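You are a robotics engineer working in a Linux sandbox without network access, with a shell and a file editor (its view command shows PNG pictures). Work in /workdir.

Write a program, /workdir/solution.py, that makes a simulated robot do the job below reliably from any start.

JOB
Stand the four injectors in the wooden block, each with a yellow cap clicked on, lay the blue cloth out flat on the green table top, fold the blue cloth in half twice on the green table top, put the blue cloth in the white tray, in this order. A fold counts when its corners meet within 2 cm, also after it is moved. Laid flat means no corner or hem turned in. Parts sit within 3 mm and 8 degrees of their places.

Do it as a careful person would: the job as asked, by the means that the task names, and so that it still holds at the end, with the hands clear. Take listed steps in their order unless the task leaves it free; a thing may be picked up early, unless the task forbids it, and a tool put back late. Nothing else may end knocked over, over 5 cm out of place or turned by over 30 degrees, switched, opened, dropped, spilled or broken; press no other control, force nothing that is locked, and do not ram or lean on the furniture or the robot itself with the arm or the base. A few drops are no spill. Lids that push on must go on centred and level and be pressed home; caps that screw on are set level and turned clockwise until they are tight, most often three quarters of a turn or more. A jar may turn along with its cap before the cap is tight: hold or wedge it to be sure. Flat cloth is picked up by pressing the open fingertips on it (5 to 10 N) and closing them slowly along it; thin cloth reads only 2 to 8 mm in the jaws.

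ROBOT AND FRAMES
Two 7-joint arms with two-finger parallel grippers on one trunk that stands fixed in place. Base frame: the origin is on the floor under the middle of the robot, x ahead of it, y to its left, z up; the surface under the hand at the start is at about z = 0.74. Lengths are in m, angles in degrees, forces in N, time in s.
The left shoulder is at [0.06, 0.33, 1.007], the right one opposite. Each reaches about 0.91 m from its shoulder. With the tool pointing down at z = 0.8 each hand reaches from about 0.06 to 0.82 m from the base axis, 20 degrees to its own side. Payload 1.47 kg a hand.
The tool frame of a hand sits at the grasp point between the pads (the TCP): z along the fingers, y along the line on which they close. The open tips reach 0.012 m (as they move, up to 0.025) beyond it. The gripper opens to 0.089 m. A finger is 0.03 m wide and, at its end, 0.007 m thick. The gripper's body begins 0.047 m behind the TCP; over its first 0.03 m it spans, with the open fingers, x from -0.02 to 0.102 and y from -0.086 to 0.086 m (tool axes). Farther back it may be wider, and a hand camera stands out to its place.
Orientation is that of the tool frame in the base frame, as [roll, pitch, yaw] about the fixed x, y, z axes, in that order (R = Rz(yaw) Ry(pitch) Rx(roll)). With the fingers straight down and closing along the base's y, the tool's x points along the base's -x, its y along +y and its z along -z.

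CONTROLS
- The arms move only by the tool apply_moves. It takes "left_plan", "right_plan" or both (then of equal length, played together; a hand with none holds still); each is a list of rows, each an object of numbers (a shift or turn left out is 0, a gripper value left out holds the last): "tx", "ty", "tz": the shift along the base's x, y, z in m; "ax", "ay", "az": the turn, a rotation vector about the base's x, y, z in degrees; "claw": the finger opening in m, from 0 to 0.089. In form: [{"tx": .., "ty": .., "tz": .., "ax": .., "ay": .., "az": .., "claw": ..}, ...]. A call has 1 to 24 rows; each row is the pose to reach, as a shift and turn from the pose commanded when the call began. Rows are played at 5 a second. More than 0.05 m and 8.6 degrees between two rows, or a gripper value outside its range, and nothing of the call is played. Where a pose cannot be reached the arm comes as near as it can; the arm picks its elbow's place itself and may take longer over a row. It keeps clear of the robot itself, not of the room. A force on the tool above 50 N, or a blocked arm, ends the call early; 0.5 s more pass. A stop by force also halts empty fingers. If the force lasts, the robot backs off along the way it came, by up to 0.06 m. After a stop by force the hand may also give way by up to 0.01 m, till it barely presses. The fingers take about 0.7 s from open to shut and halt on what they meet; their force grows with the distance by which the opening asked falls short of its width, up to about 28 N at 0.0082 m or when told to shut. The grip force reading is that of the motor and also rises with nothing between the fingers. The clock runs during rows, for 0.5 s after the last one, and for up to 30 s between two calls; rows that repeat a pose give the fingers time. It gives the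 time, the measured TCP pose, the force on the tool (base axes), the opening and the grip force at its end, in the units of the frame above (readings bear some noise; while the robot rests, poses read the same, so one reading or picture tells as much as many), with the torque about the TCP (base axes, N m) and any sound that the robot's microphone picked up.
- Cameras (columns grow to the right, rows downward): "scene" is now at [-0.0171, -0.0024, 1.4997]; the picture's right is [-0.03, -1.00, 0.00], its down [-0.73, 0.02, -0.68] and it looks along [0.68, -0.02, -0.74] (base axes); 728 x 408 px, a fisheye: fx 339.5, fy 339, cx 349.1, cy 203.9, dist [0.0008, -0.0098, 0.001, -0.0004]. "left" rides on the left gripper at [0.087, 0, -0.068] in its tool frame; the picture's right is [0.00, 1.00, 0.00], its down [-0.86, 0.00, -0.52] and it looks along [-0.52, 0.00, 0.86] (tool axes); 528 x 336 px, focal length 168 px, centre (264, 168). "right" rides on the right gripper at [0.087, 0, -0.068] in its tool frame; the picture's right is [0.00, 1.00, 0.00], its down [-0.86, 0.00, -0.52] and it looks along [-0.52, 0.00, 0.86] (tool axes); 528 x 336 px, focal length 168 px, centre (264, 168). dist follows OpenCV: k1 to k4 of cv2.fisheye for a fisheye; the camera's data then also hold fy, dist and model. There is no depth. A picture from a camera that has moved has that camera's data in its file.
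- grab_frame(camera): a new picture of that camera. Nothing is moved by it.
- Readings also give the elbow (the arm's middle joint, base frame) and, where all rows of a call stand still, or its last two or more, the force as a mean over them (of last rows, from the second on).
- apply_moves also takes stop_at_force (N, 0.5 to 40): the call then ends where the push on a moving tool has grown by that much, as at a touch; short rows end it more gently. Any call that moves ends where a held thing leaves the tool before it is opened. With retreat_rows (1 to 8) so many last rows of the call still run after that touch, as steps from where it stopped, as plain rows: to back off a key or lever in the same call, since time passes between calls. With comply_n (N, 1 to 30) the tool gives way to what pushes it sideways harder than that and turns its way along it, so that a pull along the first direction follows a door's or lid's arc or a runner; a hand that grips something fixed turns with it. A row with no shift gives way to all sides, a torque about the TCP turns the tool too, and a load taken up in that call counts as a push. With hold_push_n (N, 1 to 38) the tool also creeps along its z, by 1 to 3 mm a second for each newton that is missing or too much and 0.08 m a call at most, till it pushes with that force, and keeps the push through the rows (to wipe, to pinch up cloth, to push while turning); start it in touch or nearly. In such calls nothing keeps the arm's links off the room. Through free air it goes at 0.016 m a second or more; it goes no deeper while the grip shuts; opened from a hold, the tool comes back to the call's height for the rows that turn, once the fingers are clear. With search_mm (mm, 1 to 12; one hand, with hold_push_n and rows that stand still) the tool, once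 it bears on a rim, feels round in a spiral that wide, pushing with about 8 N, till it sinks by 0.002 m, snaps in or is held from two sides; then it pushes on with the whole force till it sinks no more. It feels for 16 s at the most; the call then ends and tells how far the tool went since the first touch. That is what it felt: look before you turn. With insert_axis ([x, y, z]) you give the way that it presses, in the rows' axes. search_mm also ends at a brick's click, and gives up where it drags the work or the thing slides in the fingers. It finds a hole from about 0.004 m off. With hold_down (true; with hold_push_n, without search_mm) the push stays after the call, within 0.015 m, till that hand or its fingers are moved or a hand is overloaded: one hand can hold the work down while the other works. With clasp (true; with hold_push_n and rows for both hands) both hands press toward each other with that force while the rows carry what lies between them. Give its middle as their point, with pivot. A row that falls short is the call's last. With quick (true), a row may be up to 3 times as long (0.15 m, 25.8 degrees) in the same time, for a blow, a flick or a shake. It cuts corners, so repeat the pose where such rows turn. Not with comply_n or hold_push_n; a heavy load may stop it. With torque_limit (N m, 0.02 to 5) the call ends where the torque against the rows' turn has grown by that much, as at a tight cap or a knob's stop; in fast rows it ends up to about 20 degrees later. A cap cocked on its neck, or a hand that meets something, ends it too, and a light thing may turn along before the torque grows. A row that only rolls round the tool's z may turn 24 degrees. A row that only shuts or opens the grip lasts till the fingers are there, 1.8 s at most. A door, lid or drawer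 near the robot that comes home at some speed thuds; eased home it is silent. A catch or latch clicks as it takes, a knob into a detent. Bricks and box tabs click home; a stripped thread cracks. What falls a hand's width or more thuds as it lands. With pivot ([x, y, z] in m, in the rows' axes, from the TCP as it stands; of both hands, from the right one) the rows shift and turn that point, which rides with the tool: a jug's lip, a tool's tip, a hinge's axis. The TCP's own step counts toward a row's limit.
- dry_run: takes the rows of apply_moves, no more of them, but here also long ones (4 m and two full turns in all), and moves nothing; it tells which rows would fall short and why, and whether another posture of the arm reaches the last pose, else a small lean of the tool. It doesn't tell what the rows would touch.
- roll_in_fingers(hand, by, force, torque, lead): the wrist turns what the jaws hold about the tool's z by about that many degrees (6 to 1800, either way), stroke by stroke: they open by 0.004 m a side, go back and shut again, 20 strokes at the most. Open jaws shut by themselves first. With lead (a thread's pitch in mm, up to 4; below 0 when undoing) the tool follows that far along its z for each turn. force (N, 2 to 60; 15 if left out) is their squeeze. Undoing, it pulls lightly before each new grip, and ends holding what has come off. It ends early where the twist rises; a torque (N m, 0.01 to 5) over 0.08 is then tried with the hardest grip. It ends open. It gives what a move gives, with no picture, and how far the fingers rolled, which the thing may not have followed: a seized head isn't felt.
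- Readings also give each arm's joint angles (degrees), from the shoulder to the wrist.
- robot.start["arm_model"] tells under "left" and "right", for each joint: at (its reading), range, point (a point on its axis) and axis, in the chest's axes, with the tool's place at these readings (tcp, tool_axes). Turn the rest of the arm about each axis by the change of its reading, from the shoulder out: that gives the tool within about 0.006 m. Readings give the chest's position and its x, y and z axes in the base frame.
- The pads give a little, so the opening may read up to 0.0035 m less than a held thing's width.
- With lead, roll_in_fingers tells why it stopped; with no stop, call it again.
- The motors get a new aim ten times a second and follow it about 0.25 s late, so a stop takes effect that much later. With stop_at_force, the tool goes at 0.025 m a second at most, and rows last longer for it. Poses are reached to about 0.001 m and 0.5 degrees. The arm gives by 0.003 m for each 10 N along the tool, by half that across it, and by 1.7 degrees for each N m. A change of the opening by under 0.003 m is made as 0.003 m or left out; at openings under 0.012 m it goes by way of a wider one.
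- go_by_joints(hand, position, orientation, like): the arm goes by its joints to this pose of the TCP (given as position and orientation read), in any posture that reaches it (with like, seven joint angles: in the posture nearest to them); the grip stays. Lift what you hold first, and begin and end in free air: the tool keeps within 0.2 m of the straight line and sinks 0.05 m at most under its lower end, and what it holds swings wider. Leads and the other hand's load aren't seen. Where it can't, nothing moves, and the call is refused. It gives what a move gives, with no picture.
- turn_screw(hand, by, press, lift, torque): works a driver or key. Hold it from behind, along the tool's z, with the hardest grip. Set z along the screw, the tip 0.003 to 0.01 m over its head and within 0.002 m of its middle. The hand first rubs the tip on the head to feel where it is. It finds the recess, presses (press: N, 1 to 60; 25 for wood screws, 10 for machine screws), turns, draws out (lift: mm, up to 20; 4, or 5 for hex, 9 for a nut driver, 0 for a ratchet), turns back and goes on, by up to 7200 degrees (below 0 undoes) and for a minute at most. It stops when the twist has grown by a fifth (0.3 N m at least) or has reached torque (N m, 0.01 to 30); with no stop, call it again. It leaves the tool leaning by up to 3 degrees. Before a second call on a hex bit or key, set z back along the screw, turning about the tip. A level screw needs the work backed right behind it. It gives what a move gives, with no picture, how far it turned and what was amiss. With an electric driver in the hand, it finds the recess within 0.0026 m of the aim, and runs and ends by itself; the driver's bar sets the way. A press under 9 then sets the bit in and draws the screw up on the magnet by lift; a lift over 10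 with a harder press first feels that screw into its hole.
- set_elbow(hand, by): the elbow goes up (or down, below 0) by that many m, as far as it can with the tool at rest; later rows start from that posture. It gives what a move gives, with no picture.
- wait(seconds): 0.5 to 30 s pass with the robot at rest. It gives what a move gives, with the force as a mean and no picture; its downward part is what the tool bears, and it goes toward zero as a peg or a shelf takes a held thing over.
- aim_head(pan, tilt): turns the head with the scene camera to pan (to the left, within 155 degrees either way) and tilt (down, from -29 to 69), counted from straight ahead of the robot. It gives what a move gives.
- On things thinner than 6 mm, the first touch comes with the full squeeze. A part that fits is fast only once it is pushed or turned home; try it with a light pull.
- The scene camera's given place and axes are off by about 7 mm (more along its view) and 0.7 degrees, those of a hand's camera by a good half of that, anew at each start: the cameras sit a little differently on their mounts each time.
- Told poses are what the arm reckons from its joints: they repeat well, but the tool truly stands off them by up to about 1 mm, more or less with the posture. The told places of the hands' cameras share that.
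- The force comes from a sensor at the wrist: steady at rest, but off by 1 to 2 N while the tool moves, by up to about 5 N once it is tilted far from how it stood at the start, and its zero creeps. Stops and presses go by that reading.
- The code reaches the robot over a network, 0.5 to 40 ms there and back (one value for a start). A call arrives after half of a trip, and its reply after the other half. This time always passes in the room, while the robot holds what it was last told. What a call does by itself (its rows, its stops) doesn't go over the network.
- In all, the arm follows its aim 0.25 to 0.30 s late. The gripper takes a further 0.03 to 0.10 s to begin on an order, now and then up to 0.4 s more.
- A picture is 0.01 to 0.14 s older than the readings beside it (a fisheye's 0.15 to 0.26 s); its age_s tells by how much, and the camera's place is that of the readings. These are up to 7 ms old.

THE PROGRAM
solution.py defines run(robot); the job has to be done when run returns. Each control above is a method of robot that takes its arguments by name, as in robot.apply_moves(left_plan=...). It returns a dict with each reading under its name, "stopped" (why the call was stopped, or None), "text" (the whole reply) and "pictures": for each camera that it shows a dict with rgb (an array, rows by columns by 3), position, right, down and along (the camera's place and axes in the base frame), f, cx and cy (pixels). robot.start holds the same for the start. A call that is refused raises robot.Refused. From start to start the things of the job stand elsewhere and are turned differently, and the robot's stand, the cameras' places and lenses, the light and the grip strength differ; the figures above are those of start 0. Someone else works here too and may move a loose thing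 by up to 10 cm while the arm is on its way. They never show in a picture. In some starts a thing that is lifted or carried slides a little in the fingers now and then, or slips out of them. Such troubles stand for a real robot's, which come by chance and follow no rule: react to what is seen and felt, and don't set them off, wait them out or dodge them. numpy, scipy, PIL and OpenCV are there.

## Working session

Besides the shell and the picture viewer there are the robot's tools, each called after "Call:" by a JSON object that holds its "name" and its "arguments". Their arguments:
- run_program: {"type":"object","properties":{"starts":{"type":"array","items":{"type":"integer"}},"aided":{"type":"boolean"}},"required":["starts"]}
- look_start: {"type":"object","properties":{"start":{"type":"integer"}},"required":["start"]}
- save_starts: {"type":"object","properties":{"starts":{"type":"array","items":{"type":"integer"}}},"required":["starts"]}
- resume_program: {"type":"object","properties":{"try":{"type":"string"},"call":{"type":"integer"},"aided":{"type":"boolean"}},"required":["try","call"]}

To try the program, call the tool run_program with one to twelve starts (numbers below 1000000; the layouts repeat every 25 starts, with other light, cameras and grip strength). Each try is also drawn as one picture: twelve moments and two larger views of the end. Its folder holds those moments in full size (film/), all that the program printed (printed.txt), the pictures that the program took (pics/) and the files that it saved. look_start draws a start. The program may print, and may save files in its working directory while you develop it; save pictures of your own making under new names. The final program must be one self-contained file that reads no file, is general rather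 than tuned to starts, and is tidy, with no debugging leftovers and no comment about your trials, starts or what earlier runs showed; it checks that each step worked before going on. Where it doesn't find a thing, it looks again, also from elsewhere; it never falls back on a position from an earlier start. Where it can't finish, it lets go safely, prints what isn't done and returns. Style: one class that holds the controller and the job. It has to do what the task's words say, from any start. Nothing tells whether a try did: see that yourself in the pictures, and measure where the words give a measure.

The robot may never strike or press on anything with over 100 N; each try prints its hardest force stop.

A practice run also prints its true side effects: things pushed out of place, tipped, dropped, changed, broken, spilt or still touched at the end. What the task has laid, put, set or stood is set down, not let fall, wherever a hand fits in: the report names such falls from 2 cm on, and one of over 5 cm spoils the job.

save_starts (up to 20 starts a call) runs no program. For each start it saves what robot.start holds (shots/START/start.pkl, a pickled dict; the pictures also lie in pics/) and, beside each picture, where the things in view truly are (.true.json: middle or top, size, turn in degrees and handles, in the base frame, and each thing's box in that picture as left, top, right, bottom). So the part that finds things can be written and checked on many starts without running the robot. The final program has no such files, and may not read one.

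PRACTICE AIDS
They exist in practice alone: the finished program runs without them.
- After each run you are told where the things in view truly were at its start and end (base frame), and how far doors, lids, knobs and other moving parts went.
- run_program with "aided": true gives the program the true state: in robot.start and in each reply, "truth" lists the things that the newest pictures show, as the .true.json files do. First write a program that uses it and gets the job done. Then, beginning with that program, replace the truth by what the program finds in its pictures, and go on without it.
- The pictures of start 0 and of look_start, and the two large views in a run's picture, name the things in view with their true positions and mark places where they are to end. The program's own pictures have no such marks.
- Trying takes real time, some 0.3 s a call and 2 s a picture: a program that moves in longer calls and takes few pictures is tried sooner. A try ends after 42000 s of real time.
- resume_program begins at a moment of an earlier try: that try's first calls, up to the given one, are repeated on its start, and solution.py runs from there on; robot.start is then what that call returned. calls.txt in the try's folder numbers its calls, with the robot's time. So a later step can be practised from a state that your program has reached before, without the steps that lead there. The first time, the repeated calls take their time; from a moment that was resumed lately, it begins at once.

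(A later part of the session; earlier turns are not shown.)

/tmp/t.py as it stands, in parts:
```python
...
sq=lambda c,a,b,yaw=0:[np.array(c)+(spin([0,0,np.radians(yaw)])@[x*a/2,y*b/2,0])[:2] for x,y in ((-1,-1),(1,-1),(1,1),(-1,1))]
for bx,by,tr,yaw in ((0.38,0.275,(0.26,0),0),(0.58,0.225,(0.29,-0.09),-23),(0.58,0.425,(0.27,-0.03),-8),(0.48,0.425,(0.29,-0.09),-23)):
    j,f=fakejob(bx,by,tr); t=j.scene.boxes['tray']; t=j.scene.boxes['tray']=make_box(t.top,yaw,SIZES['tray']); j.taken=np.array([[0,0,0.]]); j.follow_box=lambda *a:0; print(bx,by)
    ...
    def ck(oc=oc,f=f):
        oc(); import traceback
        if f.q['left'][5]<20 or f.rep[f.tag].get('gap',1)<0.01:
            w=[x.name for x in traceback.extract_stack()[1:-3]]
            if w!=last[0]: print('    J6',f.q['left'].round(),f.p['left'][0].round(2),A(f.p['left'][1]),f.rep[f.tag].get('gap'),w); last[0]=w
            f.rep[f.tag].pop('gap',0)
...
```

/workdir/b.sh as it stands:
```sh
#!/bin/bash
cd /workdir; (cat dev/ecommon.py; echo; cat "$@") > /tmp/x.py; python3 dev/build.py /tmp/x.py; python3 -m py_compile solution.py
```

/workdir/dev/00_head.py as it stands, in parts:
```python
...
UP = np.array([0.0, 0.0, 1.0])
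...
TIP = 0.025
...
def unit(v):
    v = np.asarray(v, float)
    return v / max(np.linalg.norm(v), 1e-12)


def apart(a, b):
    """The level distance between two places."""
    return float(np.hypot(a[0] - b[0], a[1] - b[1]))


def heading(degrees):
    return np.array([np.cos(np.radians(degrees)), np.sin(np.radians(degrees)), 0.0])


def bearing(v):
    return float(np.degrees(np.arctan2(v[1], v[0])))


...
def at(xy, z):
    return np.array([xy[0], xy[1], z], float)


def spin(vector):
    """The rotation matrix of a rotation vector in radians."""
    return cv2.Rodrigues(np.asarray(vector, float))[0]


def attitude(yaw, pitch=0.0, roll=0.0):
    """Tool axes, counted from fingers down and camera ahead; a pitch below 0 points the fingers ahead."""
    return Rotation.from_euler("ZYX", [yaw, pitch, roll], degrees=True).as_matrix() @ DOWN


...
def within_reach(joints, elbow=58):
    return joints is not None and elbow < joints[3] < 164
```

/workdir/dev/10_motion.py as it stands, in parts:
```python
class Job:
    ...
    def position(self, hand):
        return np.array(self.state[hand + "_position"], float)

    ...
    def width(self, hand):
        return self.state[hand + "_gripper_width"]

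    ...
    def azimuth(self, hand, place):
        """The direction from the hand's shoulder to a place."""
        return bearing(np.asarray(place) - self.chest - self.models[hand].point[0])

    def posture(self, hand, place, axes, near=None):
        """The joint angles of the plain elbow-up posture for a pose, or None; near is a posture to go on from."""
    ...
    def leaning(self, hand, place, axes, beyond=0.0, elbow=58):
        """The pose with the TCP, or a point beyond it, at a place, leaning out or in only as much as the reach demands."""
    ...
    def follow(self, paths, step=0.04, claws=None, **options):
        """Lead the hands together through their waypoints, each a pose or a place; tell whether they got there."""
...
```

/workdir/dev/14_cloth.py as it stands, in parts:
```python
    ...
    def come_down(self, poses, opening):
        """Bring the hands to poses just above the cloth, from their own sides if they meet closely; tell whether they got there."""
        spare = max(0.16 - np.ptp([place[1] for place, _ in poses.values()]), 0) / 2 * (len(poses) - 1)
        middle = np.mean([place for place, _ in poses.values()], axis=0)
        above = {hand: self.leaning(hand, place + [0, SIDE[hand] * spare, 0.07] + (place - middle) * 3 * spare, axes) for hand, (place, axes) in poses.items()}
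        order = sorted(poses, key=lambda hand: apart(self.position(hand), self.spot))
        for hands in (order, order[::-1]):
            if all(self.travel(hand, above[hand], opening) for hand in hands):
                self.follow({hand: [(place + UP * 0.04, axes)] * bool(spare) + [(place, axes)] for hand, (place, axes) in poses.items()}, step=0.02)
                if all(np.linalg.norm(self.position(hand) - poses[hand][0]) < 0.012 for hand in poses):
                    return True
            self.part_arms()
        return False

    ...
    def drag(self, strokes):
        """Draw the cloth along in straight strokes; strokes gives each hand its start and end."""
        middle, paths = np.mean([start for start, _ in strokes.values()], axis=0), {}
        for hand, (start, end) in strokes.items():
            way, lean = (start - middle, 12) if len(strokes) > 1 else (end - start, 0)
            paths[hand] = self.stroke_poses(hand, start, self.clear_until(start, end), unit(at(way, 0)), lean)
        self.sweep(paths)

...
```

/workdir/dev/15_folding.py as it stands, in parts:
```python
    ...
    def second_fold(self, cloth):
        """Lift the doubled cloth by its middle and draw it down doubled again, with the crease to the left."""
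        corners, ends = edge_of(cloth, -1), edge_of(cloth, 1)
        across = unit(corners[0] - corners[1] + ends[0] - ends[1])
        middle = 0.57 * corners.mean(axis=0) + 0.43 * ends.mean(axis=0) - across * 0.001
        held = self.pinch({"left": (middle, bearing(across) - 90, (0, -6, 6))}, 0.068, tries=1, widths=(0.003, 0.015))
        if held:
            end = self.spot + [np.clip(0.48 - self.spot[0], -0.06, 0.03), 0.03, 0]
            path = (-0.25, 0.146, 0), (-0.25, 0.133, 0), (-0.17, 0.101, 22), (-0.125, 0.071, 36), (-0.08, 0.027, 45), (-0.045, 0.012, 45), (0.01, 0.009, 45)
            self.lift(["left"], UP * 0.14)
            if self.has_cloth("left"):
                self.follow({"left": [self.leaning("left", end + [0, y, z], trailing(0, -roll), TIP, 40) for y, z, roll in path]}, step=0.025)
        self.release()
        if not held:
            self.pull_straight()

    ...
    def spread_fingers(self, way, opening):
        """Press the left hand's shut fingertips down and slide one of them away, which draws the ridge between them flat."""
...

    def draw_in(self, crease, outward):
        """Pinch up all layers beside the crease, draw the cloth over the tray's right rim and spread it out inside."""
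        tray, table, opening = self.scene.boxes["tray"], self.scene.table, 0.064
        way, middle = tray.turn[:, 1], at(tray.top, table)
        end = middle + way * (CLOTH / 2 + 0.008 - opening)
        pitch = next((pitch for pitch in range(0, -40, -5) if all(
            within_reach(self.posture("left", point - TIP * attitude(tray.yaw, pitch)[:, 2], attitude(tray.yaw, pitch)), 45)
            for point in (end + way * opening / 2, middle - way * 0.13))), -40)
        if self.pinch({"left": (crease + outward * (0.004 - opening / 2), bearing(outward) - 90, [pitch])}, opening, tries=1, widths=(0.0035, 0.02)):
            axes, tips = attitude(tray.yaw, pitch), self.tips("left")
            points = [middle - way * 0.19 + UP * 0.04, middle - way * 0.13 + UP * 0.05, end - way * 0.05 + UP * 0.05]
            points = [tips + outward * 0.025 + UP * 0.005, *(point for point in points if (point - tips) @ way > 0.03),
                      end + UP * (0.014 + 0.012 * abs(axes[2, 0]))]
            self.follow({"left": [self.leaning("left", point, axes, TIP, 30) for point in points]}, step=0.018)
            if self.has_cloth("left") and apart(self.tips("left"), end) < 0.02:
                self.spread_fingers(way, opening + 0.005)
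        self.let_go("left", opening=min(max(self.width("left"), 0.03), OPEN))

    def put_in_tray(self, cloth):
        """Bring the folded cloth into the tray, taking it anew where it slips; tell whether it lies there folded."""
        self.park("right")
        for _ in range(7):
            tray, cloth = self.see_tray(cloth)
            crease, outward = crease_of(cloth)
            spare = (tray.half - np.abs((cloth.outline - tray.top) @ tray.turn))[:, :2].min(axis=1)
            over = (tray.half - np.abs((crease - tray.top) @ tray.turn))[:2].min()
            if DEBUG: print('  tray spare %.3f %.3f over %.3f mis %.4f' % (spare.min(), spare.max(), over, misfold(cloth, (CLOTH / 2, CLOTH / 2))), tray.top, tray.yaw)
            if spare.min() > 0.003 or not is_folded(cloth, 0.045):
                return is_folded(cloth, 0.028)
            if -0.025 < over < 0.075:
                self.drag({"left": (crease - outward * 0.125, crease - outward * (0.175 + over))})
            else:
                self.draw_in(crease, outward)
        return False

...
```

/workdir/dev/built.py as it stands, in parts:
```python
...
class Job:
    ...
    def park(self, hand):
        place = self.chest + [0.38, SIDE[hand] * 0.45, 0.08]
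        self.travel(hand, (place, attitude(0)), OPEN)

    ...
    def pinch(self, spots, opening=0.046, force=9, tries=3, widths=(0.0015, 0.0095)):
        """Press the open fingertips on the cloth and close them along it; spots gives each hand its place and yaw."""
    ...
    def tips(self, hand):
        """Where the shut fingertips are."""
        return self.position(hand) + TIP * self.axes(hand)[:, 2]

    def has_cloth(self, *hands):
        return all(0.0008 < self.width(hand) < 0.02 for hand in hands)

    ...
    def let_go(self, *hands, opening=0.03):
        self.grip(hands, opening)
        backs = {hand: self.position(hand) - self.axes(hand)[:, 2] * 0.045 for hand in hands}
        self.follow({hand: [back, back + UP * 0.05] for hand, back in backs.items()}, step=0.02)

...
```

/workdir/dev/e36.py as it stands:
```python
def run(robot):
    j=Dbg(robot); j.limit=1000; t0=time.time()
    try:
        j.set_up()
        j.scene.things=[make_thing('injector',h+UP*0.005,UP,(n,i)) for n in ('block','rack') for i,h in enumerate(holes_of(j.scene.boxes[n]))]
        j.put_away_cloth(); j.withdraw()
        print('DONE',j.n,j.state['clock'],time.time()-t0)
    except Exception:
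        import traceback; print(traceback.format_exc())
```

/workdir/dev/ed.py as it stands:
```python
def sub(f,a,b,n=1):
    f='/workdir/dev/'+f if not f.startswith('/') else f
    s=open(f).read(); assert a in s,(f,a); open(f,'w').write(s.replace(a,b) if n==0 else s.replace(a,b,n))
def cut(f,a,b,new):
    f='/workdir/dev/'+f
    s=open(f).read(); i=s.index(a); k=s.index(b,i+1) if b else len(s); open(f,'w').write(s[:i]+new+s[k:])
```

```bash
cd /workdir && python3 - <<'E'
exec(open('/workdir/dev/ed.py').read())
f='15_folding.py'
sub(f,'''        held = self.pinch({"left": (middle,''','''        self.park("right")
        held = self.pinch({"left": (middle,''')
cut(f,'    def draw_in(','    def put_in_tray(','''    def way_into_tray(self):
        """The points that lead over the tray's right rim, none farther out than need be, and the pitch that reaches the last."""
        tray = self.scene.boxes["tray"]
        points = [at(tray.top, self.scene.table) + tray.turn @ [-0.021, y, z] for y, z in ((-0.19, 0.04), (-0.13, 0.05), (-0.03, 0.05), (0.02, 0.016))]
        shoulder = self.chest + self.models["left"].point[0]
        reach = max(apart(points[-1], shoulder), 0.72)
        points = [point - heading(self.azimuth("left", point)) * max(apart(point, shoulder) - reach, 0) for point in points]
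        for pitch in range(0, -40, -3):
            axes = attitude(tray.yaw, pitch)
            if within_reach(self.posture("left", points[-1] - TIP * axes[:, 2], axes), 45):
                break
        return points, pitch

    def draw_in(self, crease, outward):
        """Pinch up all layers beside the crease, draw the cloth over the tray's rim and spread it out inside."""
        tray, opening, (points, pitch) = self.scene.boxes["tray"], 0.064, self.way_into_tray()
        spot = crease + outward * (0.004 - opening / 2) + np.cross(UP, outward) * 0.011
        if self.pinch({"left": (spot, bearing(outward) - 90, [pitch])}, opening, tries=1, widths=(0.0035, 0.02)):
            ahead = [point for point in points[:-1] if (point - spot) @ tray.turn[:, 1] > 0.03] + points[-1:]
            self.follow({"left": [self.position("left") + outward * 0.025 + UP * 0.005,
                                  *(self.leaning("left", point, attitude(tray.yaw, pitch), TIP, 30) for point in ahead)]}, step=0.018)
            if self.has_cloth("left") and apart(self.tips("left"), points[-1]) < 0.02:
                self.spread_fingers(tray.turn[:, 1], opening + 0.005)
            self.let_go("left", opening=max(self.width("left"), 0.03))

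''')
s=open('/tmp/t.py').read()
s=s.replace("((0.38,0.275,(0.26,0),0),(0.58,0.225,(0.29,-0.09),-23),(0.58,0.425,(0.27,-0.03),-8),(0.48,0.425,(0.29,-0.09),-23))","((0.58,0.375,(0.26,0),0),(0.58,0.225,(0.29,-0.042),-12),(0.58,0.225,(0.291,-0.032),3),(0.58,0.225,(0.3,-0.095),-23),(0.43,0.275,(0.3,-0.095),-22))")
s=s.replace("w=[x.name for x in traceback.extract_stack()[1:-3]]","w=[x.name for x in traceback.extract_stack()[1:4]]").replace("f.q['left'][5]<20","f.q['left'][5]<15")
open('/tmp/t.py','w').write(s)
E
./b.sh dev/e36.py; python3 /tmp/t.py 2>&1 | cut -c1-200 | grep -v -E "^   ( |turn|w|fetch)? ?[0-9]+s$"
```

```text
0.58 0.375
   pinch (0.0, [-12]) True
   pinch (0.0, [-12]) False
   pinch (0.0, [-12]) True
True []
   pinch (0,) True
   fold 85s
   tray 141s J6l=21.5
0.58 0.225
   pinch (0.0, [-21]) True
    J6 [25. 65.  0. 61. -0. 14. 13.] [ 0.81 -0.02  0.8 ] (-9,-39,-10) 0.05814211625212416 ['put_in_tray', 'drag', 'sweep']
   UNREACH tray left [ 0.797 -0.063  0.764] (-3,-49,-20)
    J6 [27. 61.  0. 67.  3.  4. 12.] [ 0.8  -0.05  0.85] (-6,-46,-16) None ['put_in_tray', 'see_tray', 'watch']
   pinch (-12.38075998710076, [-21]) False
   pinch (-12.38075998710076, [-21]) True
True []
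   pinch (0,) True
   fold 84s
   tray 136s J6l=-0.648
0.58 0.225
   pinch (0.0, [-21]) True
   UNREACH tray left [ 0.851 -0.019  1.057] (121,-34,-154)
   UNREACH tray left [ 0.841 -0.025  1.063] (121,-24,-155)
   swing tray left [0.38 0.45 1.09]
   UNREACH tray left [ 0.861 -0.012  1.057] (125,-32,-162)
    J6 [  13.   -7.    0.  125. -221.   14.  244.] [0.63 0.21 1.08] (39,-58,-57) 0.05814211625212422 ['put_in_tray', 'drag', 'sweep']
   swing tray left [0.71 0.25 0.98]
   pinch (3.5763317152667895, [-21]) False
   pinch (3.576333045132074, [-21]) False
True []
   pinch (0,) True
   fold 84s
   tray 143s J6l=9.12 J7l=342 J5l=360
0.58 0.225
   pinch (0.0, [-30]) True
    J6 [28. 61.  0. 65. -0. 14.  5.] [ 0.78 -0.06  0.82] (-21,-40,-5) 0.05814211625212418 ['put_in_tray', 'drag', 'sweep']
    J6 [34. 60.  0. 65. -0. 11. 11.] [ 0.75 -0.13  0.85] (-19,-43,-10) None ['put_in_tray', 'see_tray', 'watch']
   pinch (-23.025485150908196, [-30]) True
   pinch (-23.025485150908196, [-30]) True
True []
   pinch (0,) True
   fold 84s
   tray 146s J6l=5.54
0.43 0.275
   pinch (0.0, [0]) True
   pinch (-21.540958082040305, [0]) True
   pinch (-21.540959479583663, [0]) True
True []
   pinch (0,) True
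   fold 84s
   tray 141s
```

```bash
cd /workdir && python3 - <<'E'
exec(open('/workdir/dev/ed.py').read())
f='15_folding.py'
sub(f,'bearing(outward) - 90, [pitch])}','bearing(outward) - 90, range(pitch, -45, -6))}')
sub(f,'''            ahead = [point''','''            axes = spin(UP * np.radians(tray.yaw + 90 - bearing(outward))) @ self.axes("left")
            ahead = [point''')
sub(f,'self.leaning("left", point, attitude(tray.yaw, pitch), TIP, 30)','self.leaning("left", point, axes, TIP, 30)')
sub(f,'''                self.drag({"left": (crease - outward * 0.125, crease - outward * (0.175 + over))})
''','''                start, (first, *_, last) = crease - outward * 0.125, self.way_into_tray()[0]
                self.drag({"left": (start, start + unit(at(first - last, 0)) * (0.05 + over))})
''')
sub('14_cloth.py','''        spare = max(0.16 - np.ptp(''','''        if not all(within_reach(self.posture(hand, *pose), 25) for hand, pose in poses.items()):
            return False
        spare = max(0.16 - np.ptp(''')
E
./b.sh dev/e36.py; python3 /tmp/t.py 2>&1 | grep -E "Error|UNREACH|False|Trace" | cut -c1-150
```

```text
   pinch (3.5763317152667895, range(-21, -45, -6)) False
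```

Call:
{"name": "run_program", "arguments": {"starts": [175,177,178,179,181,182,183,184,186,187,188,189], "aided": true}}

```text
start 175: the program ran to its end; ended at 2397 s after 1000 calls; force stops 0; side effects: none; picture: runs/070_start175/film.png
truly, at the start (base frame, m): tested injector middle [0.479, 0.44, 0.765], turned 80.0 degrees; tested injector middle [0.352, 0.429, 0.765], turned 96.0 degrees; tested injector middle [0.52, 0.402, 0.802], turned -90.0 degrees; tested injector middle [0.52, 0.356, 0.802], turned -90.0 degrees; yellow dust cap middle [0.3, 0.455, 0.759], turned 31.0 degrees; yellow dust cap middle [0.314, 0.287, 0.747], turned -14.0 degrees; yellow dust cap middle [0.359, 0.501, 0.759], turned -96.0 degrees; yellow dust cap middle [0.324, 0.373, 0.759], turned 127.0 degrees; blue cloth middle [0.406, -0.185, 0.763], its own corners [[0.502, -0.134, 0.741], [0.456, -0.232, 0.741], [0.359, -0.194, 0.801], [0.428, -0.095, 0.741]], 21% lying open; green table top top [0.62, 0.24, 0.74], turned -90.0 degrees; cloth tray top [0.719, 0.362, 0.744], turned -97.0 degrees; carrying block middle [0.422, 0.425, 0.777], turned -90.0 degrees; injector board middle [0.43, 0.425, 0.77], turned -90.0 degrees; red peg middle [0.635, -0.105, 0.746], turned -4.0 degrees; yellow peg middle [0.635, -0.155, 0.746], turned 5.0 degrees; orange t-shirt middle [0.413, 0.705, 0.783], its own corners (two of the hem, then the upper outer ends) [[0.294, 0.705, 0.749], [0.452, 0.721, 0.745], [0.314, 0.589, 0.756], [0.336, 0.786, 0.749]], the middle of its top edge [0.541, 0.634, 0.746], 14% lying open
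truly, at the end (base frame, m): tested injector middle [0.479, 0.44, 0.765], turned 80.0 degrees; tested injector middle [0.352, 0.429, 0.765], turned 96.0 degrees; tested injector middle [0.52, 0.402, 0.802], turned -90.0 degrees; tested injector middle [0.52, 0.356, 0.802], turned -90.0 degrees; yellow dust cap middle [0.3, 0.455, 0.759], turned 31.0 degrees; yellow dust cap middle [0.314, 0.287, 0.747], turned -14.0 degrees; yellow dust cap middle [0.359, 0.501, 0.759], turned -96.0 degrees; yellow dust cap middle [0.324, 0.373, 0.759], turned 127.0 degrees; blue cloth middle [0.444, 0.016, 0.749], its own corners [[0.549, -0.097, 0.741], [0.291, 0.032, 0.745], [0.573, 0.158, 0.748], [0.473, 0.0, 0.741]], 39% lying open; green table top top [0.62, 0.24, 0.74], turned -90.0 degrees; cloth tray top [0.719, 0.362, 0.744], turned -97.0 degrees; carrying block middle [0.422, 0.425, 0.777], turned -90.0 degrees; injector board middle [0.43, 0.425, 0.77], turned -90.0 degrees; red peg middle [0.635, -0.105, 0.746], turned -4.0 degrees; yellow peg middle [0.635, -0.155, 0.746], turned 5.0 degrees; orange t-shirt middle [0.413, 0.705, 0.783], its own corners (two of the hem, then the upper outer ends) [[0.294, 0.705, 0.749], [0.452, 0.721, 0.745], [0.314, 0.589, 0.756], [0.336, 0.786, 0.749]], the middle of its top edge [0.541, 0.634, 0.746], 14% lying open

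start 177: the program ran to its end; ended at 673 s after 304 calls; force stops 0; side effects: none; picture: runs/070_start177/film.png
truly, at the start (base frame, m): tested injector middle [0.52, 0.394, 0.802], turned -90.0 degrees; tested injector middle [0.48, 0.324, 0.765], turned 97.0 degrees; tested injector middle [0.52, 0.302, 0.802], turned -90.0 degrees; tested injector middle [0.521, 0.179, 0.753], turned -173.0 degrees; yellow dust cap middle [0.368, 0.358, 0.759], turned 149.0 degrees; yellow dust cap middle [0.357, 0.415, 0.759], turned 63.0 degrees; yellow dust cap middle [0.311, 0.294, 0.759], turned 176.0 degrees; yellow dust cap middle [0.323, 0.23, 0.759], turned -57.0 degrees; blue cloth middle [0.406, -0.314, 0.758], its own corners [[0.52, -0.283, 0.758], [0.464, -0.36, 0.741], [0.353, -0.352, 0.741], [0.396, -0.221, 0.742]], 25% lying open; green table top top [0.62, 0.14, 0.74], turned -90.0 degrees; cloth tray top [0.728, 0.294, 0.744], turned -103.0 degrees; carrying block middle [0.422, 0.325, 0.777], turned -90.0 degrees; injector board middle [0.43, 0.325, 0.77], turned -90.0 degrees; orange t-shirt middle [0.413, 0.605, 0.783], its own corners (two of the hem, then the upper outer ends) [[0.294, 0.605, 0.749], [0.452, 0.621, 0.745], [0.314, 0.489, 0.756], [0.336, 0.686, 0.749]], the middle of its top edge [0.541, 0.534, 0.746], 14% lying open; laundry tray middle [0.42, 0.597, 0.762], turned -90.0 degrees; red peg middle [0.635, -0.205, 0.746], turned -4.0 degrees
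truly, at the end (base frame, m): tested injector middle [0.52, 0.394, 0.802], turned -90.0 degrees; tested injector middle [0.48, 0.324, 0.765], turned 97.0 degrees; tested injector middle [0.52, 0.302, 0.802], turned -90.0 degrees; tested injector middle [0.524, 0.179, 0.752], turned -146.0 degrees; yellow dust cap middle [0.368, 0.358, 0.759], turned 149.0 degrees; yellow dust cap middle [0.357, 0.415, 0.759], turned 63.0 degrees; yellow dust cap middle [0.311, 0.294, 0.759], turned 176.0 degrees; yellow dust cap middle [0.323, 0.23, 0.759], turned -57.0 degrees; blue cloth middle [0.71, 0.283, 0.75], its own corners [[0.613, 0.235, 0.747], [0.622, 0.224, 0.751], [0.612, 0.258, 0.752], [0.618, 0.235, 0.745]], 26% lying open; green table top top [0.62, 0.14, 0.74], turned -90.0 degrees; cloth tray top [0.728, 0.294, 0.744], turned -103.0 degrees; carrying block middle [0.422, 0.325, 0.777], turned -90.0 degrees; orange t-shirt middle [0.413, 0.605, 0.783], its own corners (two of the hem, then the upper outer ends) [[0.294, 0.605, 0.749], [0.452, 0.621, 0.745], [0.314, 0.489, 0.756], [0.336, 0.686, 0.749]], the middle of its top edge [0.541, 0.534, 0.746], 14% lying open; injector board middle [0.43, 0.325, 0.77], turned -90.0 degrees; laundry tray middle [0.42, 0.597, 0.762], turned -90.0 degrees

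start 178: the program ran to its end; ended at 748 s after 341 calls; force stops 0; side effects: none; picture: runs/070_start178/film.png
truly, at the start (base frame, m): tested injector middle [0.525, 0.381, 0.784], turned -92.0 degrees; tested injector middle [0.354, 0.3, 0.765], turned 85.0 degrees; tested injector middle [0.52, 0.252, 0.802], turned -90.0 degrees; tested injector middle [0.478, 0.138, 0.753], turned -114.0 degrees; yellow dust cap middle [0.311, 0.306, 0.759], turned 75.0 degrees; yellow dust cap middle [0.28, 0.247, 0.749], turned 88.0 degrees; yellow dust cap middle [0.285, 0.384, 0.748], turned 47.0 degrees; yellow dust cap middle [0.306, 0.201, 0.759], turned -95.0 degrees; blue cloth middle [0.438, -0.408, 0.759], its own corners [[0.553, -0.39, 0.76], [0.475, -0.46, 0.741], [0.375, -0.437, 0.741], [0.451, -0.324, 0.744]], 23% lying open; green table top top [0.62, 0.09, 0.74], turned -90.0 degrees; cloth tray top [0.695, 0.215, 0.744], turned -92.0 degrees; carrying block middle [0.422, 0.275, 0.777], turned -90.0 degrees; injector board middle [0.43, 0.275, 0.77], turned -90.0 degrees; orange t-shirt middle [0.412, 0.557, 0.783], its own corners (two of the hem, then the upper outer ends) [[0.294, 0.556, 0.749], [0.451, 0.573, 0.745], [0.315, 0.44, 0.756], [0.335, 0.637, 0.749]], the middle of its top edge [0.541, 0.486, 0.746], 14% lying open; laundry tray middle [0.42, 0.548, 0.762], turned -90.0 degrees; red peg middle [0.635, -0.255, 0.746], turned -4.0 degrees
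truly, at the end (base frame, m): tested injector middle [0.525, 0.381, 0.784], turned -92.0 degrees; tested injector middle [0.354, 0.3, 0.765], turned 85.0 degrees; tested injector middle [0.52, 0.252, 0.802], turned -90.0 degrees; tested injector middle [0.478, 0.138, 0.753], turned -114.0 degrees; yellow dust cap middle [0.311, 0.306, 0.759], turned 75.0 degrees; yellow dust cap middle [0.28, 0.247, 0.749], turned 88.0 degrees; yellow dust cap middle [0.285, 0.384, 0.748], turned 47.0 degrees; yellow dust cap middle [0.306, 0.201, 0.759], turned -95.0 degrees; blue cloth middle [0.674, 0.198, 0.75], its own corners [[0.598, 0.127, 0.745], [0.6, 0.128, 0.747], [0.596, 0.129, 0.749], [0.597, 0.134, 0.752]], 24% lying open; green table top top [0.62, 0.09, 0.74], turned -90.0 degrees; cloth tray top [0.695, 0.215, 0.744], turned -92.0 degrees; orange t-shirt middle [0.412, 0.557, 0.783], its own corners (two of the hem, then the upper outer ends) [[0.294, 0.556, 0.749], [0.451, 0.573, 0.745], [0.315, 0.44, 0.756], [0.335, 0.637, 0.749]], the middle of its top edge [0.541, 0.486, 0.746], 14% lying open; laundry tray middle [0.42, 0.548, 0.762], turned -90.0 degrees; carrying block middle [0.422, 0.275, 0.777], turned -90.0 degrees; injector board middle [0.43, 0.275, 0.77], turned -90.0 degrees

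start 179: the program ran to its end; ended at 2412 s after 1000 calls; force stops 0; side effects: wiper is still touched; picture: runs/070_start179/film.png
truly, at the start (base frame, m): tested injector middle [0.623, 0.387, 0.764], turned 27.0 degrees; tested injector middle [0.633, 0.459, 0.764], turned -16.0 degrees; tested injector middle [0.67, 0.352, 0.802], turned -90.0 degrees; tested injector middle [0.67, 0.306, 0.802], turned -90.0 degrees; yellow dust cap middle [0.485, 0.444, 0.759], turned -90.0 degrees; yellow dust cap middle [0.459, 0.243, 0.747], turned 0.0 degrees; yellow dust cap middle [0.487, 0.239, 0.747], turned 27.0 degrees; blue cloth middle [0.543, -0.251, 0.763], its own corners [[0.652, -0.251, 0.753], [0.572, -0.303, 0.741], [0.498, -0.261, 0.741], [0.58, -0.164, 0.742]], 22% lying open; green table top top [0.77, 0.19, 0.74], turned -90.0 degrees; cloth tray top [0.84, 0.375, 0.744], turned -90.0 degrees; carrying block middle [0.572, 0.375, 0.777], turned -90.0 degrees; injector board middle [0.58, 0.375, 0.77], turned -90.0 degrees; orange t-shirt middle [0.562, 0.658, 0.783], its own corners (two of the hem, then the upper outer ends) [[0.444, 0.657, 0.749], [0.601, 0.674, 0.745], [0.464, 0.542, 0.756], [0.484, 0.739, 0.749]], the middle of its top edge [0.691, 0.587, 0.746], 14% lying open; red peg middle [0.785, -0.155, 0.746], turned -4.0 degrees; laundry tray middle [0.569, 0.65, 0.762], turned -90.0 degrees; yellow peg middle [0.785, -0.205, 0.746], turned 5.0 degrees
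truly, at the end (base frame, m): tested injector middle [0.623, 0.387, 0.764], turned 27.0 degrees; tested injector middle [0.633, 0.459, 0.764], turned -16.0 degrees; tested injector middle [0.67, 0.352, 0.802], turned -90.0 degrees; tested injector middle [0.67, 0.306, 0.802], turned -90.0 degrees; yellow dust cap middle [0.485, 0.444, 0.759], turned -90.0 degrees; yellow dust cap middle [0.459, 0.243, 0.747], turned 0.0 degrees; yellow dust cap middle [0.677, 0.482, 0.749], turned 0.0 degrees; yellow dust cap middle [0.487, 0.239, 0.747], turned 27.0 degrees; blue cloth middle [0.563, 0.02, 0.995], its own corners [[0.612, -0.124, 1.076], [0.49, -0.06, 0.896], [0.594, 0.168, 1.056], [0.634, -0.011, 0.893]], 22% lying open; green table top top [0.77, 0.19, 0.74], turned -90.0 degrees; cloth tray top [0.84, 0.375, 0.744], turned -90.0 degrees; carrying block middle [0.572, 0.375, 0.777], turned -90.0 degrees; injector board middle [0.58, 0.375, 0.77], turned -90.0 degrees; red peg middle [0.785, -0.155, 0.746], turned -4.0 degrees; yellow peg middle [0.785, -0.205, 0.746], turned 5.0 degrees

start 181: the program ran to its end; ended at 2305 s after 963 calls; force stops 0; side effects: none; picture: runs/070_start181/film.png
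truly, at the start (base frame, m): tested injector middle [0.283, 0.281, 0.765], turned 1.0 degrees; tested injector middle [0.47, 0.298, 0.802], turned -90.0 degrees; tested injector middle [0.431, 0.302, 0.765], turned -82.0 degrees; tested injector middle [0.29, 0.184, 0.764], turned 123.0 degrees; yellow dust cap middle [0.312, 0.333, 0.759], turned 59.0 degrees; yellow dust cap middle [0.48, 0.165, 0.747], turned -55.0 degrees; yellow dust cap middle [0.251, 0.369, 0.759], turned -62.0 degrees; blue cloth middle [0.339, -0.38, 0.757], its own corners [[0.454, -0.371, 0.745], [0.395, -0.428, 0.741], [0.295, -0.393, 0.741], [0.236, -0.297, 0.741]], 29% lying open; green table top top [0.57, 0.09, 0.74], turned -90.0 degrees; cloth tray top [0.658, 0.263, 0.744], turned -88.0 degrees; carrying block middle [0.372, 0.275, 0.777], turned -90.0 degrees; injector board middle [0.38, 0.275, 0.77], turned -90.0 degrees; red peg middle [0.585, -0.255, 0.746], turned -4.0 degrees; yellow peg middle [0.585, -0.305, 0.746], turned 5.0 degrees; white tray middle [0.658, 0.263, 0.751], turned -88.0 degrees; peg tin middle [0.695, -0.275, 0.755], turned 0.0 degrees
truly, at the end (base frame, m): tested injector middle [0.283, 0.281, 0.765], turned 1.0 degrees; tested injector middle [0.47, 0.298, 0.802], turned -90.0 degrees; tested injector middle [0.431, 0.302, 0.765], turned -82.0 degrees; tested injector middle [0.29, 0.184, 0.764], turned 123.0 degrees; yellow dust cap middle [0.312, 0.333, 0.759], turned 59.0 degrees; yellow dust cap middle [0.48, 0.165, 0.747], turned -55.0 degrees; yellow dust cap middle [0.237, 0.203, 0.748], turned -90.0 degrees; yellow dust cap middle [0.251, 0.369, 0.759], turned -62.0 degrees; blue cloth middle [0.641, 0.249, 0.749], its own corners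 [[0.56, 0.176, 0.755], [0.575, 0.171, 0.748], [0.567, 0.173, 0.747], [0.568, 0.172, 0.746]], 27% lying open; green table top top [0.57, 0.09, 0.74], turned -90.0 degrees; cloth tray top [0.658, 0.263, 0.744], turned -88.0 degrees; orange t-shirt middle [0.363, 0.555, 0.783], its own corners (two of the hem, then the upper outer ends) [[0.244, 0.555, 0.749], [0.402, 0.571, 0.745], [0.264, 0.439, 0.756], [0.286, 0.636, 0.749]], the middle of its top edge [0.491, 0.484, 0.746], 14% lying open; laundry tray middle [0.37, 0.547, 0.762], turned -90.0 degrees; carrying block middle [0.372, 0.275, 0.777], turned -90.0 degrees; injector board middle [0.38, 0.275, 0.77], turned -90.0 degrees; yellow peg middle [0.585, -0.305, 0.746], turned 5.0 degrees

start 182: the program ran to its end; ended at 641 s after 295 calls; force stops 0; side effects: none; picture: runs/070_start182/film.png
truly, at the start (base frame, m): tested injector middle [0.526, 0.408, 0.764], turned 25.0 degrees; tested injector middle [0.57, 0.348, 0.802], turned -90.0 degrees; tested injector middle [0.57, 0.302, 0.802], turned -90.0 degrees; tested injector middle [0.57, 0.256, 0.802], turned -90.0 degrees; yellow dust cap middle [0.361, 0.404, 0.759], turned 56.0 degrees; yellow dust cap middle [0.417, 0.417, 0.759], turned -14.0 degrees; yellow dust cap middle [0.423, 0.34, 0.759], turned 6.0 degrees; yellow dust cap middle [0.529, 0.365, 0.759], turned -113.0 degrees; blue cloth middle [0.448, -0.348, 0.76], its own corners [[0.546, -0.312, 0.741], [0.493, -0.415, 0.741], [0.369, -0.354, 0.741], [0.491, -0.298, 0.786]], 24% lying open; green table top top [0.67, 0.14, 0.74], turned -90.0 degrees; cloth tray top [0.778, 0.266, 0.744], turned -104.0 degrees; carrying block middle [0.472, 0.325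, 0.777], turned -90.0 degrees; injector board middle [0.48, 0.325, 0.77], turned -90.0 degrees; orange t-shirt middle [0.463, 0.606, 0.783], its own corners (two of the hem, then the upper outer ends) [[0.344, 0.606, 0.749], [0.502, 0.622, 0.745], [0.364, 0.49, 0.756], [0.385, 0.687, 0.749]], the middle of its top edge [0.591, 0.534, 0.746], 14% lying open; laundry tray middle [0.47, 0.598, 0.762], turned -90.0 degrees; white tray middle [0.778, 0.266, 0.751], turned -104.0 degrees
truly, at the end (base frame, m): tested injector middle [0.526, 0.408, 0.764], turned 25.0 degrees; tested injector middle [0.57, 0.348, 0.802], turned -90.0 degrees; tested injector middle [0.57, 0.302, 0.802], turned -90.0 degrees; tested injector middle [0.57, 0.256, 0.802], turned -90.0 degrees; yellow dust cap middle [0.361, 0.404, 0.759], turned 56.0 degrees; yellow dust cap middle [0.417, 0.417, 0.759], turned -14.0 degrees; yellow dust cap middle [0.423, 0.34, 0.759], turned 6.0 degrees; yellow dust cap middle [0.529, 0.365, 0.759], turned -113.0 degrees; blue cloth middle [0.764, 0.266, 0.751], its own corners [[0.668, 0.202, 0.745], [0.678, 0.216, 0.749], [0.68, 0.214, 0.75], [0.677, 0.221, 0.745]], 25% lying open; green table top top [0.67, 0.14, 0.74], turned -90.0 degrees; cloth tray top [0.778, 0.266, 0.744], turned -104.0 degrees; carrying block middle [0.472, 0.325, 0.777], turned -90.0 degrees; orange t-shirt middle [0.463, 0.606, 0.783], its own corners (two of the hem, then the upper outer ends) [[0.344, 0.606, 0.749], [0.502, 0.622, 0.745], [0.364, 0.49, 0.756], [0.385, 0.687, 0.749]], the middle of its top edge [0.591, 0.534, 0.746], 14% lying open; injector board middle [0.48, 0.325, 0.77], turned -90.0 degrees; laundry tray middle [0.47, 0.598, 0.762], turned -90.0 degrees

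start 183: the program ran to its end; ended at 2398 s after 1000 calls; force stops 0; side effects: none; picture: runs/070_start183/film.png
truly, at the start (base frame, m): tested injector middle [0.498, 0.36, 0.765], turned 11.0 degrees; tested injector middle [0.67, 0.348, 0.802], turned -90.0 degrees; tested injector middle [0.67, 0.302, 0.802], turned -90.0 degrees; tested injector middle [0.67, 0.256, 0.802], turned -90.0 degrees; yellow dust cap middle [0.45, 0.322, 0.759], turned -179.0 degrees; yellow dust cap middle [0.485, 0.238, 0.759], turned 19.0 degrees; yellow dust cap middle [0.436, 0.252, 0.747], turned -178.0 degrees; blue cloth middle [0.559, -0.36, 0.761], its own corners [[0.61, -0.28, 0.741], [0.6, -0.404, 0.741], [0.508, -0.378, 0.741], [0.596, -0.277, 0.748]], 20% lying open; green table top top [0.77, 0.14, 0.74], turned -90.0 degrees; cloth tray top [0.84, 0.325, 0.744], turned -90.0 degrees; orange t-shirt middle [0.563, 0.605, 0.783], its own corners (two of the hem, then the upper outer ends) [[0.444, 0.605, 0.749], [0.602, 0.621, 0.745], [0.464, 0.49, 0.756], [0.485, 0.686, 0.749]], the middle of its top edge [0.691, 0.534, 0.746], 14% lying open; laundry tray middle [0.57, 0.597, 0.762], turned -90.0 degrees; red peg middle [0.785, -0.205, 0.746], turned -4.0 degrees
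truly, at the end (base frame, m): tested injector middle [0.498, 0.36, 0.765], turned 11.0 degrees; tested injector middle [0.67, 0.348, 0.802], turned -90.0 degrees; tested injector middle [0.67, 0.302, 0.802], turned -90.0 degrees; tested injector middle [0.67, 0.256, 0.802], turned -90.0 degrees; yellow dust cap middle [0.623, 0.33, 0.759], turned 81.0 degrees; yellow dust cap middle [0.45, 0.322, 0.759], turned -179.0 degrees; yellow dust cap middle [0.485, 0.238, 0.759], turned 19.0 degrees; yellow dust cap middle [0.436, 0.252, 0.747], turned -178.0 degrees; blue cloth middle [0.664, -0.027, 0.749], its own corners [[0.731, -0.234, 0.741], [0.641, 0.043, 0.741], [0.707, 0.161, 0.741], [0.52, -0.01, 0.741]], 44% lying open; green table top top [0.77, 0.14, 0.74], turned -90.0 degrees; cloth tray top [0.84, 0.325, 0.744], turned -90.0 degrees; red peg middle [0.788, -0.198, 0.746], turned -14.0 degrees; yellow peg middle [0.785, -0.255, 0.746], turned 5.0 degrees; peg tin middle [0.895, -0.225, 0.755], turned 0.0 degrees; carrying block middle [0.572, 0.325, 0.777], turned -90.0 degrees; orange t-shirt middle [0.563, 0.605, 0.783], its own corners (two of the hem, then the upper outer ends) [[0.444, 0.605, 0.749], [0.602, 0.621, 0.745], [0.464, 0.49, 0.756], [0.485, 0.686, 0.749]], the middle of its top edge [0.691, 0.534, 0.746], 14% lying open

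start 184: the program ran to its end; ended at 2436 s after 1000 calls; force stops 0; side effects: wiper is still touched; picture: runs/070_start184/film.png
truly, at the start (base frame, m): tested injector middle [0.52, 0.344, 0.802], turned -90.0 degrees; tested injector middle [0.52, 0.298, 0.802], turned -90.0 degrees; tested injector middle [0.52, 0.252, 0.802], turned -90.0 degrees; tested injector middle [0.52, 0.17, 0.785], turned -100.0 degrees; yellow dust cap middle [0.335, 0.344, 0.759], turned -90.0 degrees; yellow dust cap middle [0.477, 0.356, 0.759], turned -26.0 degrees; yellow dust cap middle [0.304, 0.135, 0.747], turned -175.0 degrees; yellow dust cap middle [0.357, 0.18, 0.759], turned 144.0 degrees; blue cloth middle [0.413, -0.423, 0.763], its own corners [[0.505, -0.391, 0.745], [0.453, -0.479, 0.741], [0.362, -0.435, 0.741], [0.448, -0.338, 0.741]], 21% lying open; green table top top [0.62, 0.09, 0.74], turned -90.0 degrees; cloth tray top [0.732, 0.18, 0.744], turned -112.0 degrees; carrying block middle [0.422, 0.275, 0.777], turned -90.0 degrees; injector board middle [0.43, 0.275, 0.77], turned -90.0 degrees; orange t-shirt middle [0.413, 0.555, 0.783], its own corners (two of the hem, then the upper outer ends) [[0.294, 0.555, 0.749], [0.452, 0.571, 0.745], [0.314, 0.44, 0.756], [0.335, 0.636, 0.749]], the middle of its top edge [0.541, 0.484, 0.746], 14% lying open; red peg middle [0.635, -0.255, 0.746], turned -4.0 degrees; laundry tray middle [0.42, 0.547, 0.762], turned -90.0 degrees
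truly, at the end (base frame, m): tested injector middle [0.52, 0.344, 0.802], turned -90.0 degrees; tested injector middle [0.52, 0.298, 0.802], turned -90.0 degrees; tested injector middle [0.52, 0.252, 0.802], turned -90.0 degrees; tested injector middle [0.562, 0.134, 0.753], turned 147.0 degrees; yellow dust cap middle [0.335, 0.344, 0.759], turned -90.0 degrees; yellow dust cap middle [0.477, 0.356, 0.759], turned -26.0 degrees; yellow dust cap middle [0.304, 0.135, 0.747], turned -175.0 degrees; yellow dust cap middle [0.357, 0.18, 0.759], turned 144.0 degrees; blue cloth middle [0.432, -0.081, 0.742], its own corners [[0.272, -0.233, 0.741], [0.285, 0.084, 0.744], [0.597, 0.064, 0.749], [0.587, -0.236, 0.742]], 96% lying open; green table top top [0.62, 0.09, 0.74], turned -90.0 degrees; cloth tray top [0.734, 0.18, 0.744], turned -112.0 degrees; red peg middle [0.635, -0.255, 0.746], turned -4.0 degrees; yellow peg middle [0.635, -0.305, 0.746], turned 5.0 degrees; peg tin middle [0.745, -0.275, 0.755], turned 0.0 degrees; carrying block middle [0.422, 0.275, 0.777], turned -90.0 degrees; injector board middle [0.43, 0.275, 0.77], turned -90.0 degrees

start 186: the program ran to its end; ended at 702 s after 325 calls; force stops 0; side effects: none; picture: runs/070_start186/film.png
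truly, at the start (base frame, m): tested injector middle [0.678, 0.341, 0.752], turned 91.0 degrees; tested injector middle [0.67, 0.248, 0.802], turned -90.0 degrees; tested injector middle [0.67, 0.202, 0.802], turned -90.0 degrees; tested injector middle [0.67, 0.156, 0.802], turned -90.0 degrees; yellow dust cap middle [0.447, 0.177, 0.759], turned 175.0 degrees; yellow dust cap middle [0.49, 0.166, 0.759], turned 89.0 degrees; yellow dust cap middle [0.461, 0.332, 0.748], turned -179.0 degrees; blue cloth middle [0.591, -0.407, 0.761], its own corners [[0.66, -0.324, 0.754], [0.65, -0.444, 0.741], [0.528, -0.422, 0.741], [0.621, -0.361, 0.777]], 20% lying open; green table top top [0.77, 0.04, 0.74], turned -90.0 degrees; cloth tray top [0.87, 0.182, 0.744], turned -102.0 degrees; orange t-shirt middle [0.563, 0.509, 0.783], its own corners (two of the hem, then the upper outer ends) [[0.444, 0.508, 0.749], [0.601, 0.526, 0.745], [0.467, 0.391, 0.757], [0.484, 0.589, 0.749]], the middle of its top edge [0.693, 0.439, 0.746], 14% lying open; laundry tray middle [0.57, 0.501, 0.762], turned -89.0 degrees
truly, at the end (base frame, m): tested injector middle [0.678, 0.341, 0.752], turned 91.0 degrees; tested injector middle [0.67, 0.248, 0.802], turned -90.0 degrees; tested injector middle [0.67, 0.202, 0.802], turned -90.0 degrees; tested injector middle [0.67, 0.156, 0.802], turned -90.0 degrees; yellow dust cap middle [0.447, 0.177, 0.759], turned 175.0 degrees; yellow dust cap middle [0.49, 0.166, 0.759], turned 89.0 degrees; yellow dust cap middle [0.623, 0.268, 0.759], turned -112.0 degrees; yellow dust cap middle [0.461, 0.332, 0.748], turned -179.0 degrees; blue cloth middle [0.852, 0.178, 0.751], its own corners [[0.76, 0.135, 0.752], [0.769, 0.129, 0.746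], [0.756, 0.138, 0.745], [0.772, 0.116, 0.745]], 26% lying open; green table top top [0.77, 0.04, 0.74], turned -90.0 degrees; cloth tray top [0.87, 0.182, 0.744], turned -102.0 degrees; orange t-shirt middle [0.563, 0.509, 0.783], its own corners (two of the hem, then the upper outer ends) [[0.444, 0.508, 0.749], [0.601, 0.526, 0.745], [0.467, 0.391, 0.757], [0.484, 0.589, 0.749]], the middle of its top edge [0.693, 0.439, 0.746], 14% lying open; laundry tray middle [0.57, 0.501, 0.762], turned -89.0 degrees; carrying block middle [0.572, 0.225, 0.777], turned -90.0 degrees

start 187: the program ran to its end; ended at 1320 s after 558 calls; force stops 0; side effects: none; picture: runs/070_start187/film.png
truly, at the start (base frame, m): tested injector middle [0.52, 0.394, 0.802], turned -90.0 degrees; tested injector middle [0.481, 0.395, 0.764], turned -161.0 degrees; tested injector middle [0.461, 0.345, 0.764], turned 0.0 degrees; tested injector middle [0.479, 0.264, 0.781], turned -53.0 degrees; yellow dust cap middle [0.346, 0.268, 0.759], turned -115.0 degrees; yellow dust cap middle [0.331, 0.433, 0.748], turned 0.0 degrees; yellow dust cap middle [0.31, 0.193, 0.747], turned -105.0 degrees; yellow dust cap middle [0.372, 0.409, 0.759], turned -101.0 degrees; blue cloth middle [0.447, -0.34, 0.76], its own corners [[0.555, -0.309, 0.747], [0.512, -0.403, 0.741], [0.356, -0.345, 0.741], [0.445, -0.255, 0.748]], 24% lying open; green table top top [0.62, 0.14, 0.74], turned -90.0 degrees; cloth tray top [0.723, 0.309, 0.744], turned -86.0 degrees; carrying block middle [0.418, 0.325, 0.777], turned -91.0 degrees; injector board middle [0.43, 0.325, 0.77], turned -90.0 degrees; red peg middle [0.635, -0.205, 0.746], turned -4.0 degrees
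truly, at the end (base frame, m): tested injector middle [0.52, 0.394, 0.802], turned -90.0 degrees; tested injector middle [0.481, 0.395, 0.764], turned -161.0 degrees; tested injector middle [0.461, 0.345, 0.764], turned 0.0 degrees; tested injector middle [0.479, 0.264, 0.781], turned -53.0 degrees; yellow dust cap middle [0.346, 0.268, 0.759], turned -115.0 degrees; yellow dust cap middle [0.331, 0.433, 0.748], turned 0.0 degrees; yellow dust cap middle [0.31, 0.193, 0.747], turned -105.0 degrees; yellow dust cap middle [0.372, 0.409, 0.759], turned -101.0 degrees; blue cloth middle [0.706, 0.296, 0.75], its own corners [[0.621, 0.236, 0.749], [0.632, 0.222, 0.745], [0.63, 0.221, 0.747], [0.635, 0.22, 0.748]], 26% lying open; green table top top [0.62, 0.14, 0.74], turned -90.0 degrees; cloth tray top [0.723, 0.309, 0.744], turned -86.0 degrees; carrying block middle [0.418, 0.325, 0.777], turned -91.0 degrees; orange t-shirt middle [0.413, 0.605, 0.783], its own corners (two of the hem, then the upper outer ends) [[0.294, 0.605, 0.749], [0.452, 0.621, 0.745], [0.314, 0.489, 0.756], [0.336, 0.686, 0.749]], the middle of its top edge [0.541, 0.534, 0.746], 14% lying open; injector board middle [0.43, 0.325, 0.77], turned -90.0 degrees; laundry tray middle [0.42, 0.597, 0.762], turned -90.0 degrees

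start 188: the program ran to its end; ended at 2354 s after 1000 calls; force stops 0; side effects: none; picture: runs/070_start188/film.png
truly, at the start (base frame, m): tested injector middle [0.67, 0.294, 0.802], turned -90.0 degrees; tested injector middle [0.67, 0.248, 0.802], turned -90.0 degrees; tested injector middle [0.67, 0.202, 0.802], turned -90.0 degrees; tested injector middle [0.67, 0.156, 0.802], turned -90.0 degrees; yellow dust cap middle [0.464, 0.317, 0.759], turned 75.0 degrees; yellow dust cap middle [0.458, 0.233, 0.759], turned 136.0 degrees; yellow dust cap middle [0.469, 0.177, 0.759], turned 54.0 degrees; blue cloth middle [0.558, -0.399, 0.757], its own corners [[0.683, -0.403, 0.741], [0.604, -0.473, 0.741], [0.48, -0.414, 0.741], [0.51, -0.272, 0.741]], 37% lying open; green table top top [0.77, 0.04, 0.74], turned -90.0 degrees; cloth tray top [0.871, 0.193, 0.744], turned -87.0 degrees; orange t-shirt middle [0.563, 0.505, 0.783], its own corners (two of the hem, then the upper outer ends) [[0.444, 0.505, 0.749], [0.602, 0.521, 0.745], [0.464, 0.39, 0.756], [0.485, 0.586, 0.749]], the middle of its top edge [0.691, 0.434, 0.746], 14% lying open; laundry tray middle [0.57, 0.497, 0.762], turned -90.0 degrees
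truly, at the end (base frame, m): tested injector middle [0.67, 0.294, 0.802], turned -90.0 degrees; tested injector middle [0.67, 0.248, 0.802], turned -90.0 degrees; tested injector middle [0.67, 0.202, 0.802], turned -90.0 degrees; tested injector middle [0.67, 0.156, 0.802], turned -90.0 degrees; yellow dust cap middle [0.464, 0.317, 0.759], turned 75.0 degrees; yellow dust cap middle [0.458, 0.233, 0.759], turned 136.0 degrees; yellow dust cap middle [0.624, 0.223, 0.759], turned -62.0 degrees; yellow dust cap middle [0.469, 0.177, 0.759], turned 54.0 degrees; blue cloth middle [0.588, -0.125, 0.741], its own corners [[0.746, 0.036, 0.741], [0.747, -0.28, 0.741], [0.431, -0.286, 0.741], [0.43, 0.031, 0.744]], 100% lying open; green table top top [0.77, 0.04, 0.74], turned -90.0 degrees; cloth tray top [0.871, 0.193, 0.744], turned -87.0 degrees; red peg middle [0.785, -0.305, 0.746], turned -4.0 degrees; yellow peg middle [0.786, -0.355, 0.746], turned 5.0 degrees; peg tin middle [0.895, -0.325, 0.755], turned 0.0 degrees; orange t-shirt middle [0.563, 0.505, 0.783], its own corners (two of the hem, then the upper outer ends) [[0.444, 0.505, 0.749], [0.602, 0.521, 0.745], [0.464, 0.39, 0.756], [0.485, 0.586, 0.749]], the middle of its top edge [0.691, 0.434, 0.746], 14% lying open; laundry tray middle [0.57, 0.497, 0.762], turned -90.0 degrees

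start 189: the program ran to its end; ended at 1197 s after 510 calls; force stops 0; side effects: none; picture: runs/070_start189/film.png
truly, at the start (base frame, m): tested injector middle [0.57, 0.344, 0.802], turned -90.0 degrees; tested injector middle [0.398, 0.389, 0.753], turned -93.0 degrees; tested injector middle [0.539, 0.275, 0.764], turned 29.0 degrees; tested injector middle [0.541, 0.331, 0.764], turned -121.0 degrees; yellow dust cap middle [0.396, 0.32, 0.759], turned -52.0 degrees; yellow dust cap middle [0.352, 0.303, 0.759], turned -93.0 degrees; yellow dust cap middle [0.385, 0.252, 0.759], turned -90.0 degrees; blue cloth middle [0.466, -0.377, 0.759], its own corners [[0.584, -0.356, 0.76], [0.52, -0.441, 0.741], [0.421, -0.38, 0.741], [0.467, -0.29, 0.756]], 25% lying open; green table top top [0.67, 0.09, 0.74], turned -90.0 degrees; cloth tray top [0.77, 0.208, 0.744], turned -103.0 degrees; carrying block middle [0.469, 0.275, 0.777], turned -90.0 degrees; injector board middle [0.48, 0.275, 0.77], turned -90.0 degrees; red peg middle [0.685, -0.255, 0.746], turned -4.0 degrees; yellow peg middle [0.685, -0.305, 0.746], turned 5.0 degrees
truly, at the end (base frame, m): tested injector middle [0.57, 0.344, 0.802], turned -90.0 degrees; tested injector middle [0.398, 0.389, 0.753], turned -93.0 degrees; tested injector middle [0.539, 0.275, 0.764], turned 29.0 degrees; tested injector middle [0.541, 0.331, 0.764], turned -121.0 degrees; yellow dust cap middle [0.396, 0.32, 0.759], turned -52.0 degrees; yellow dust cap middle [0.352, 0.303, 0.759], turned -93.0 degrees; yellow dust cap middle [0.385, 0.252, 0.759], turned -90.0 degrees; blue cloth middle [0.749, 0.197, 0.749], its own corners [[0.651, 0.171, 0.754], [0.66, 0.142,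 0.745], [0.66, 0.143, 0.747], [0.659, 0.144, 0.75]], 26% lying open; green table top top [0.67, 0.09, 0.74], turned -90.0 degrees; cloth tray top [0.77, 0.208, 0.744], turned -103.0 degrees; orange t-shirt middle [0.463, 0.556, 0.783], its own corners (two of the hem, then the upper outer ends) [[0.344, 0.556, 0.749], [0.502, 0.572, 0.745], [0.364, 0.44, 0.756], [0.386, 0.637, 0.749]], the middle of its top edge [0.591, 0.484, 0.746], 14% lying open; laundry tray middle [0.47, 0.548, 0.762], turned -90.0 degrees; carrying block middle [0.469, 0.275, 0.777], turned -90.0 degrees; injector board middle [0.48, 0.275, 0.77], turned -90.0 degrees
```

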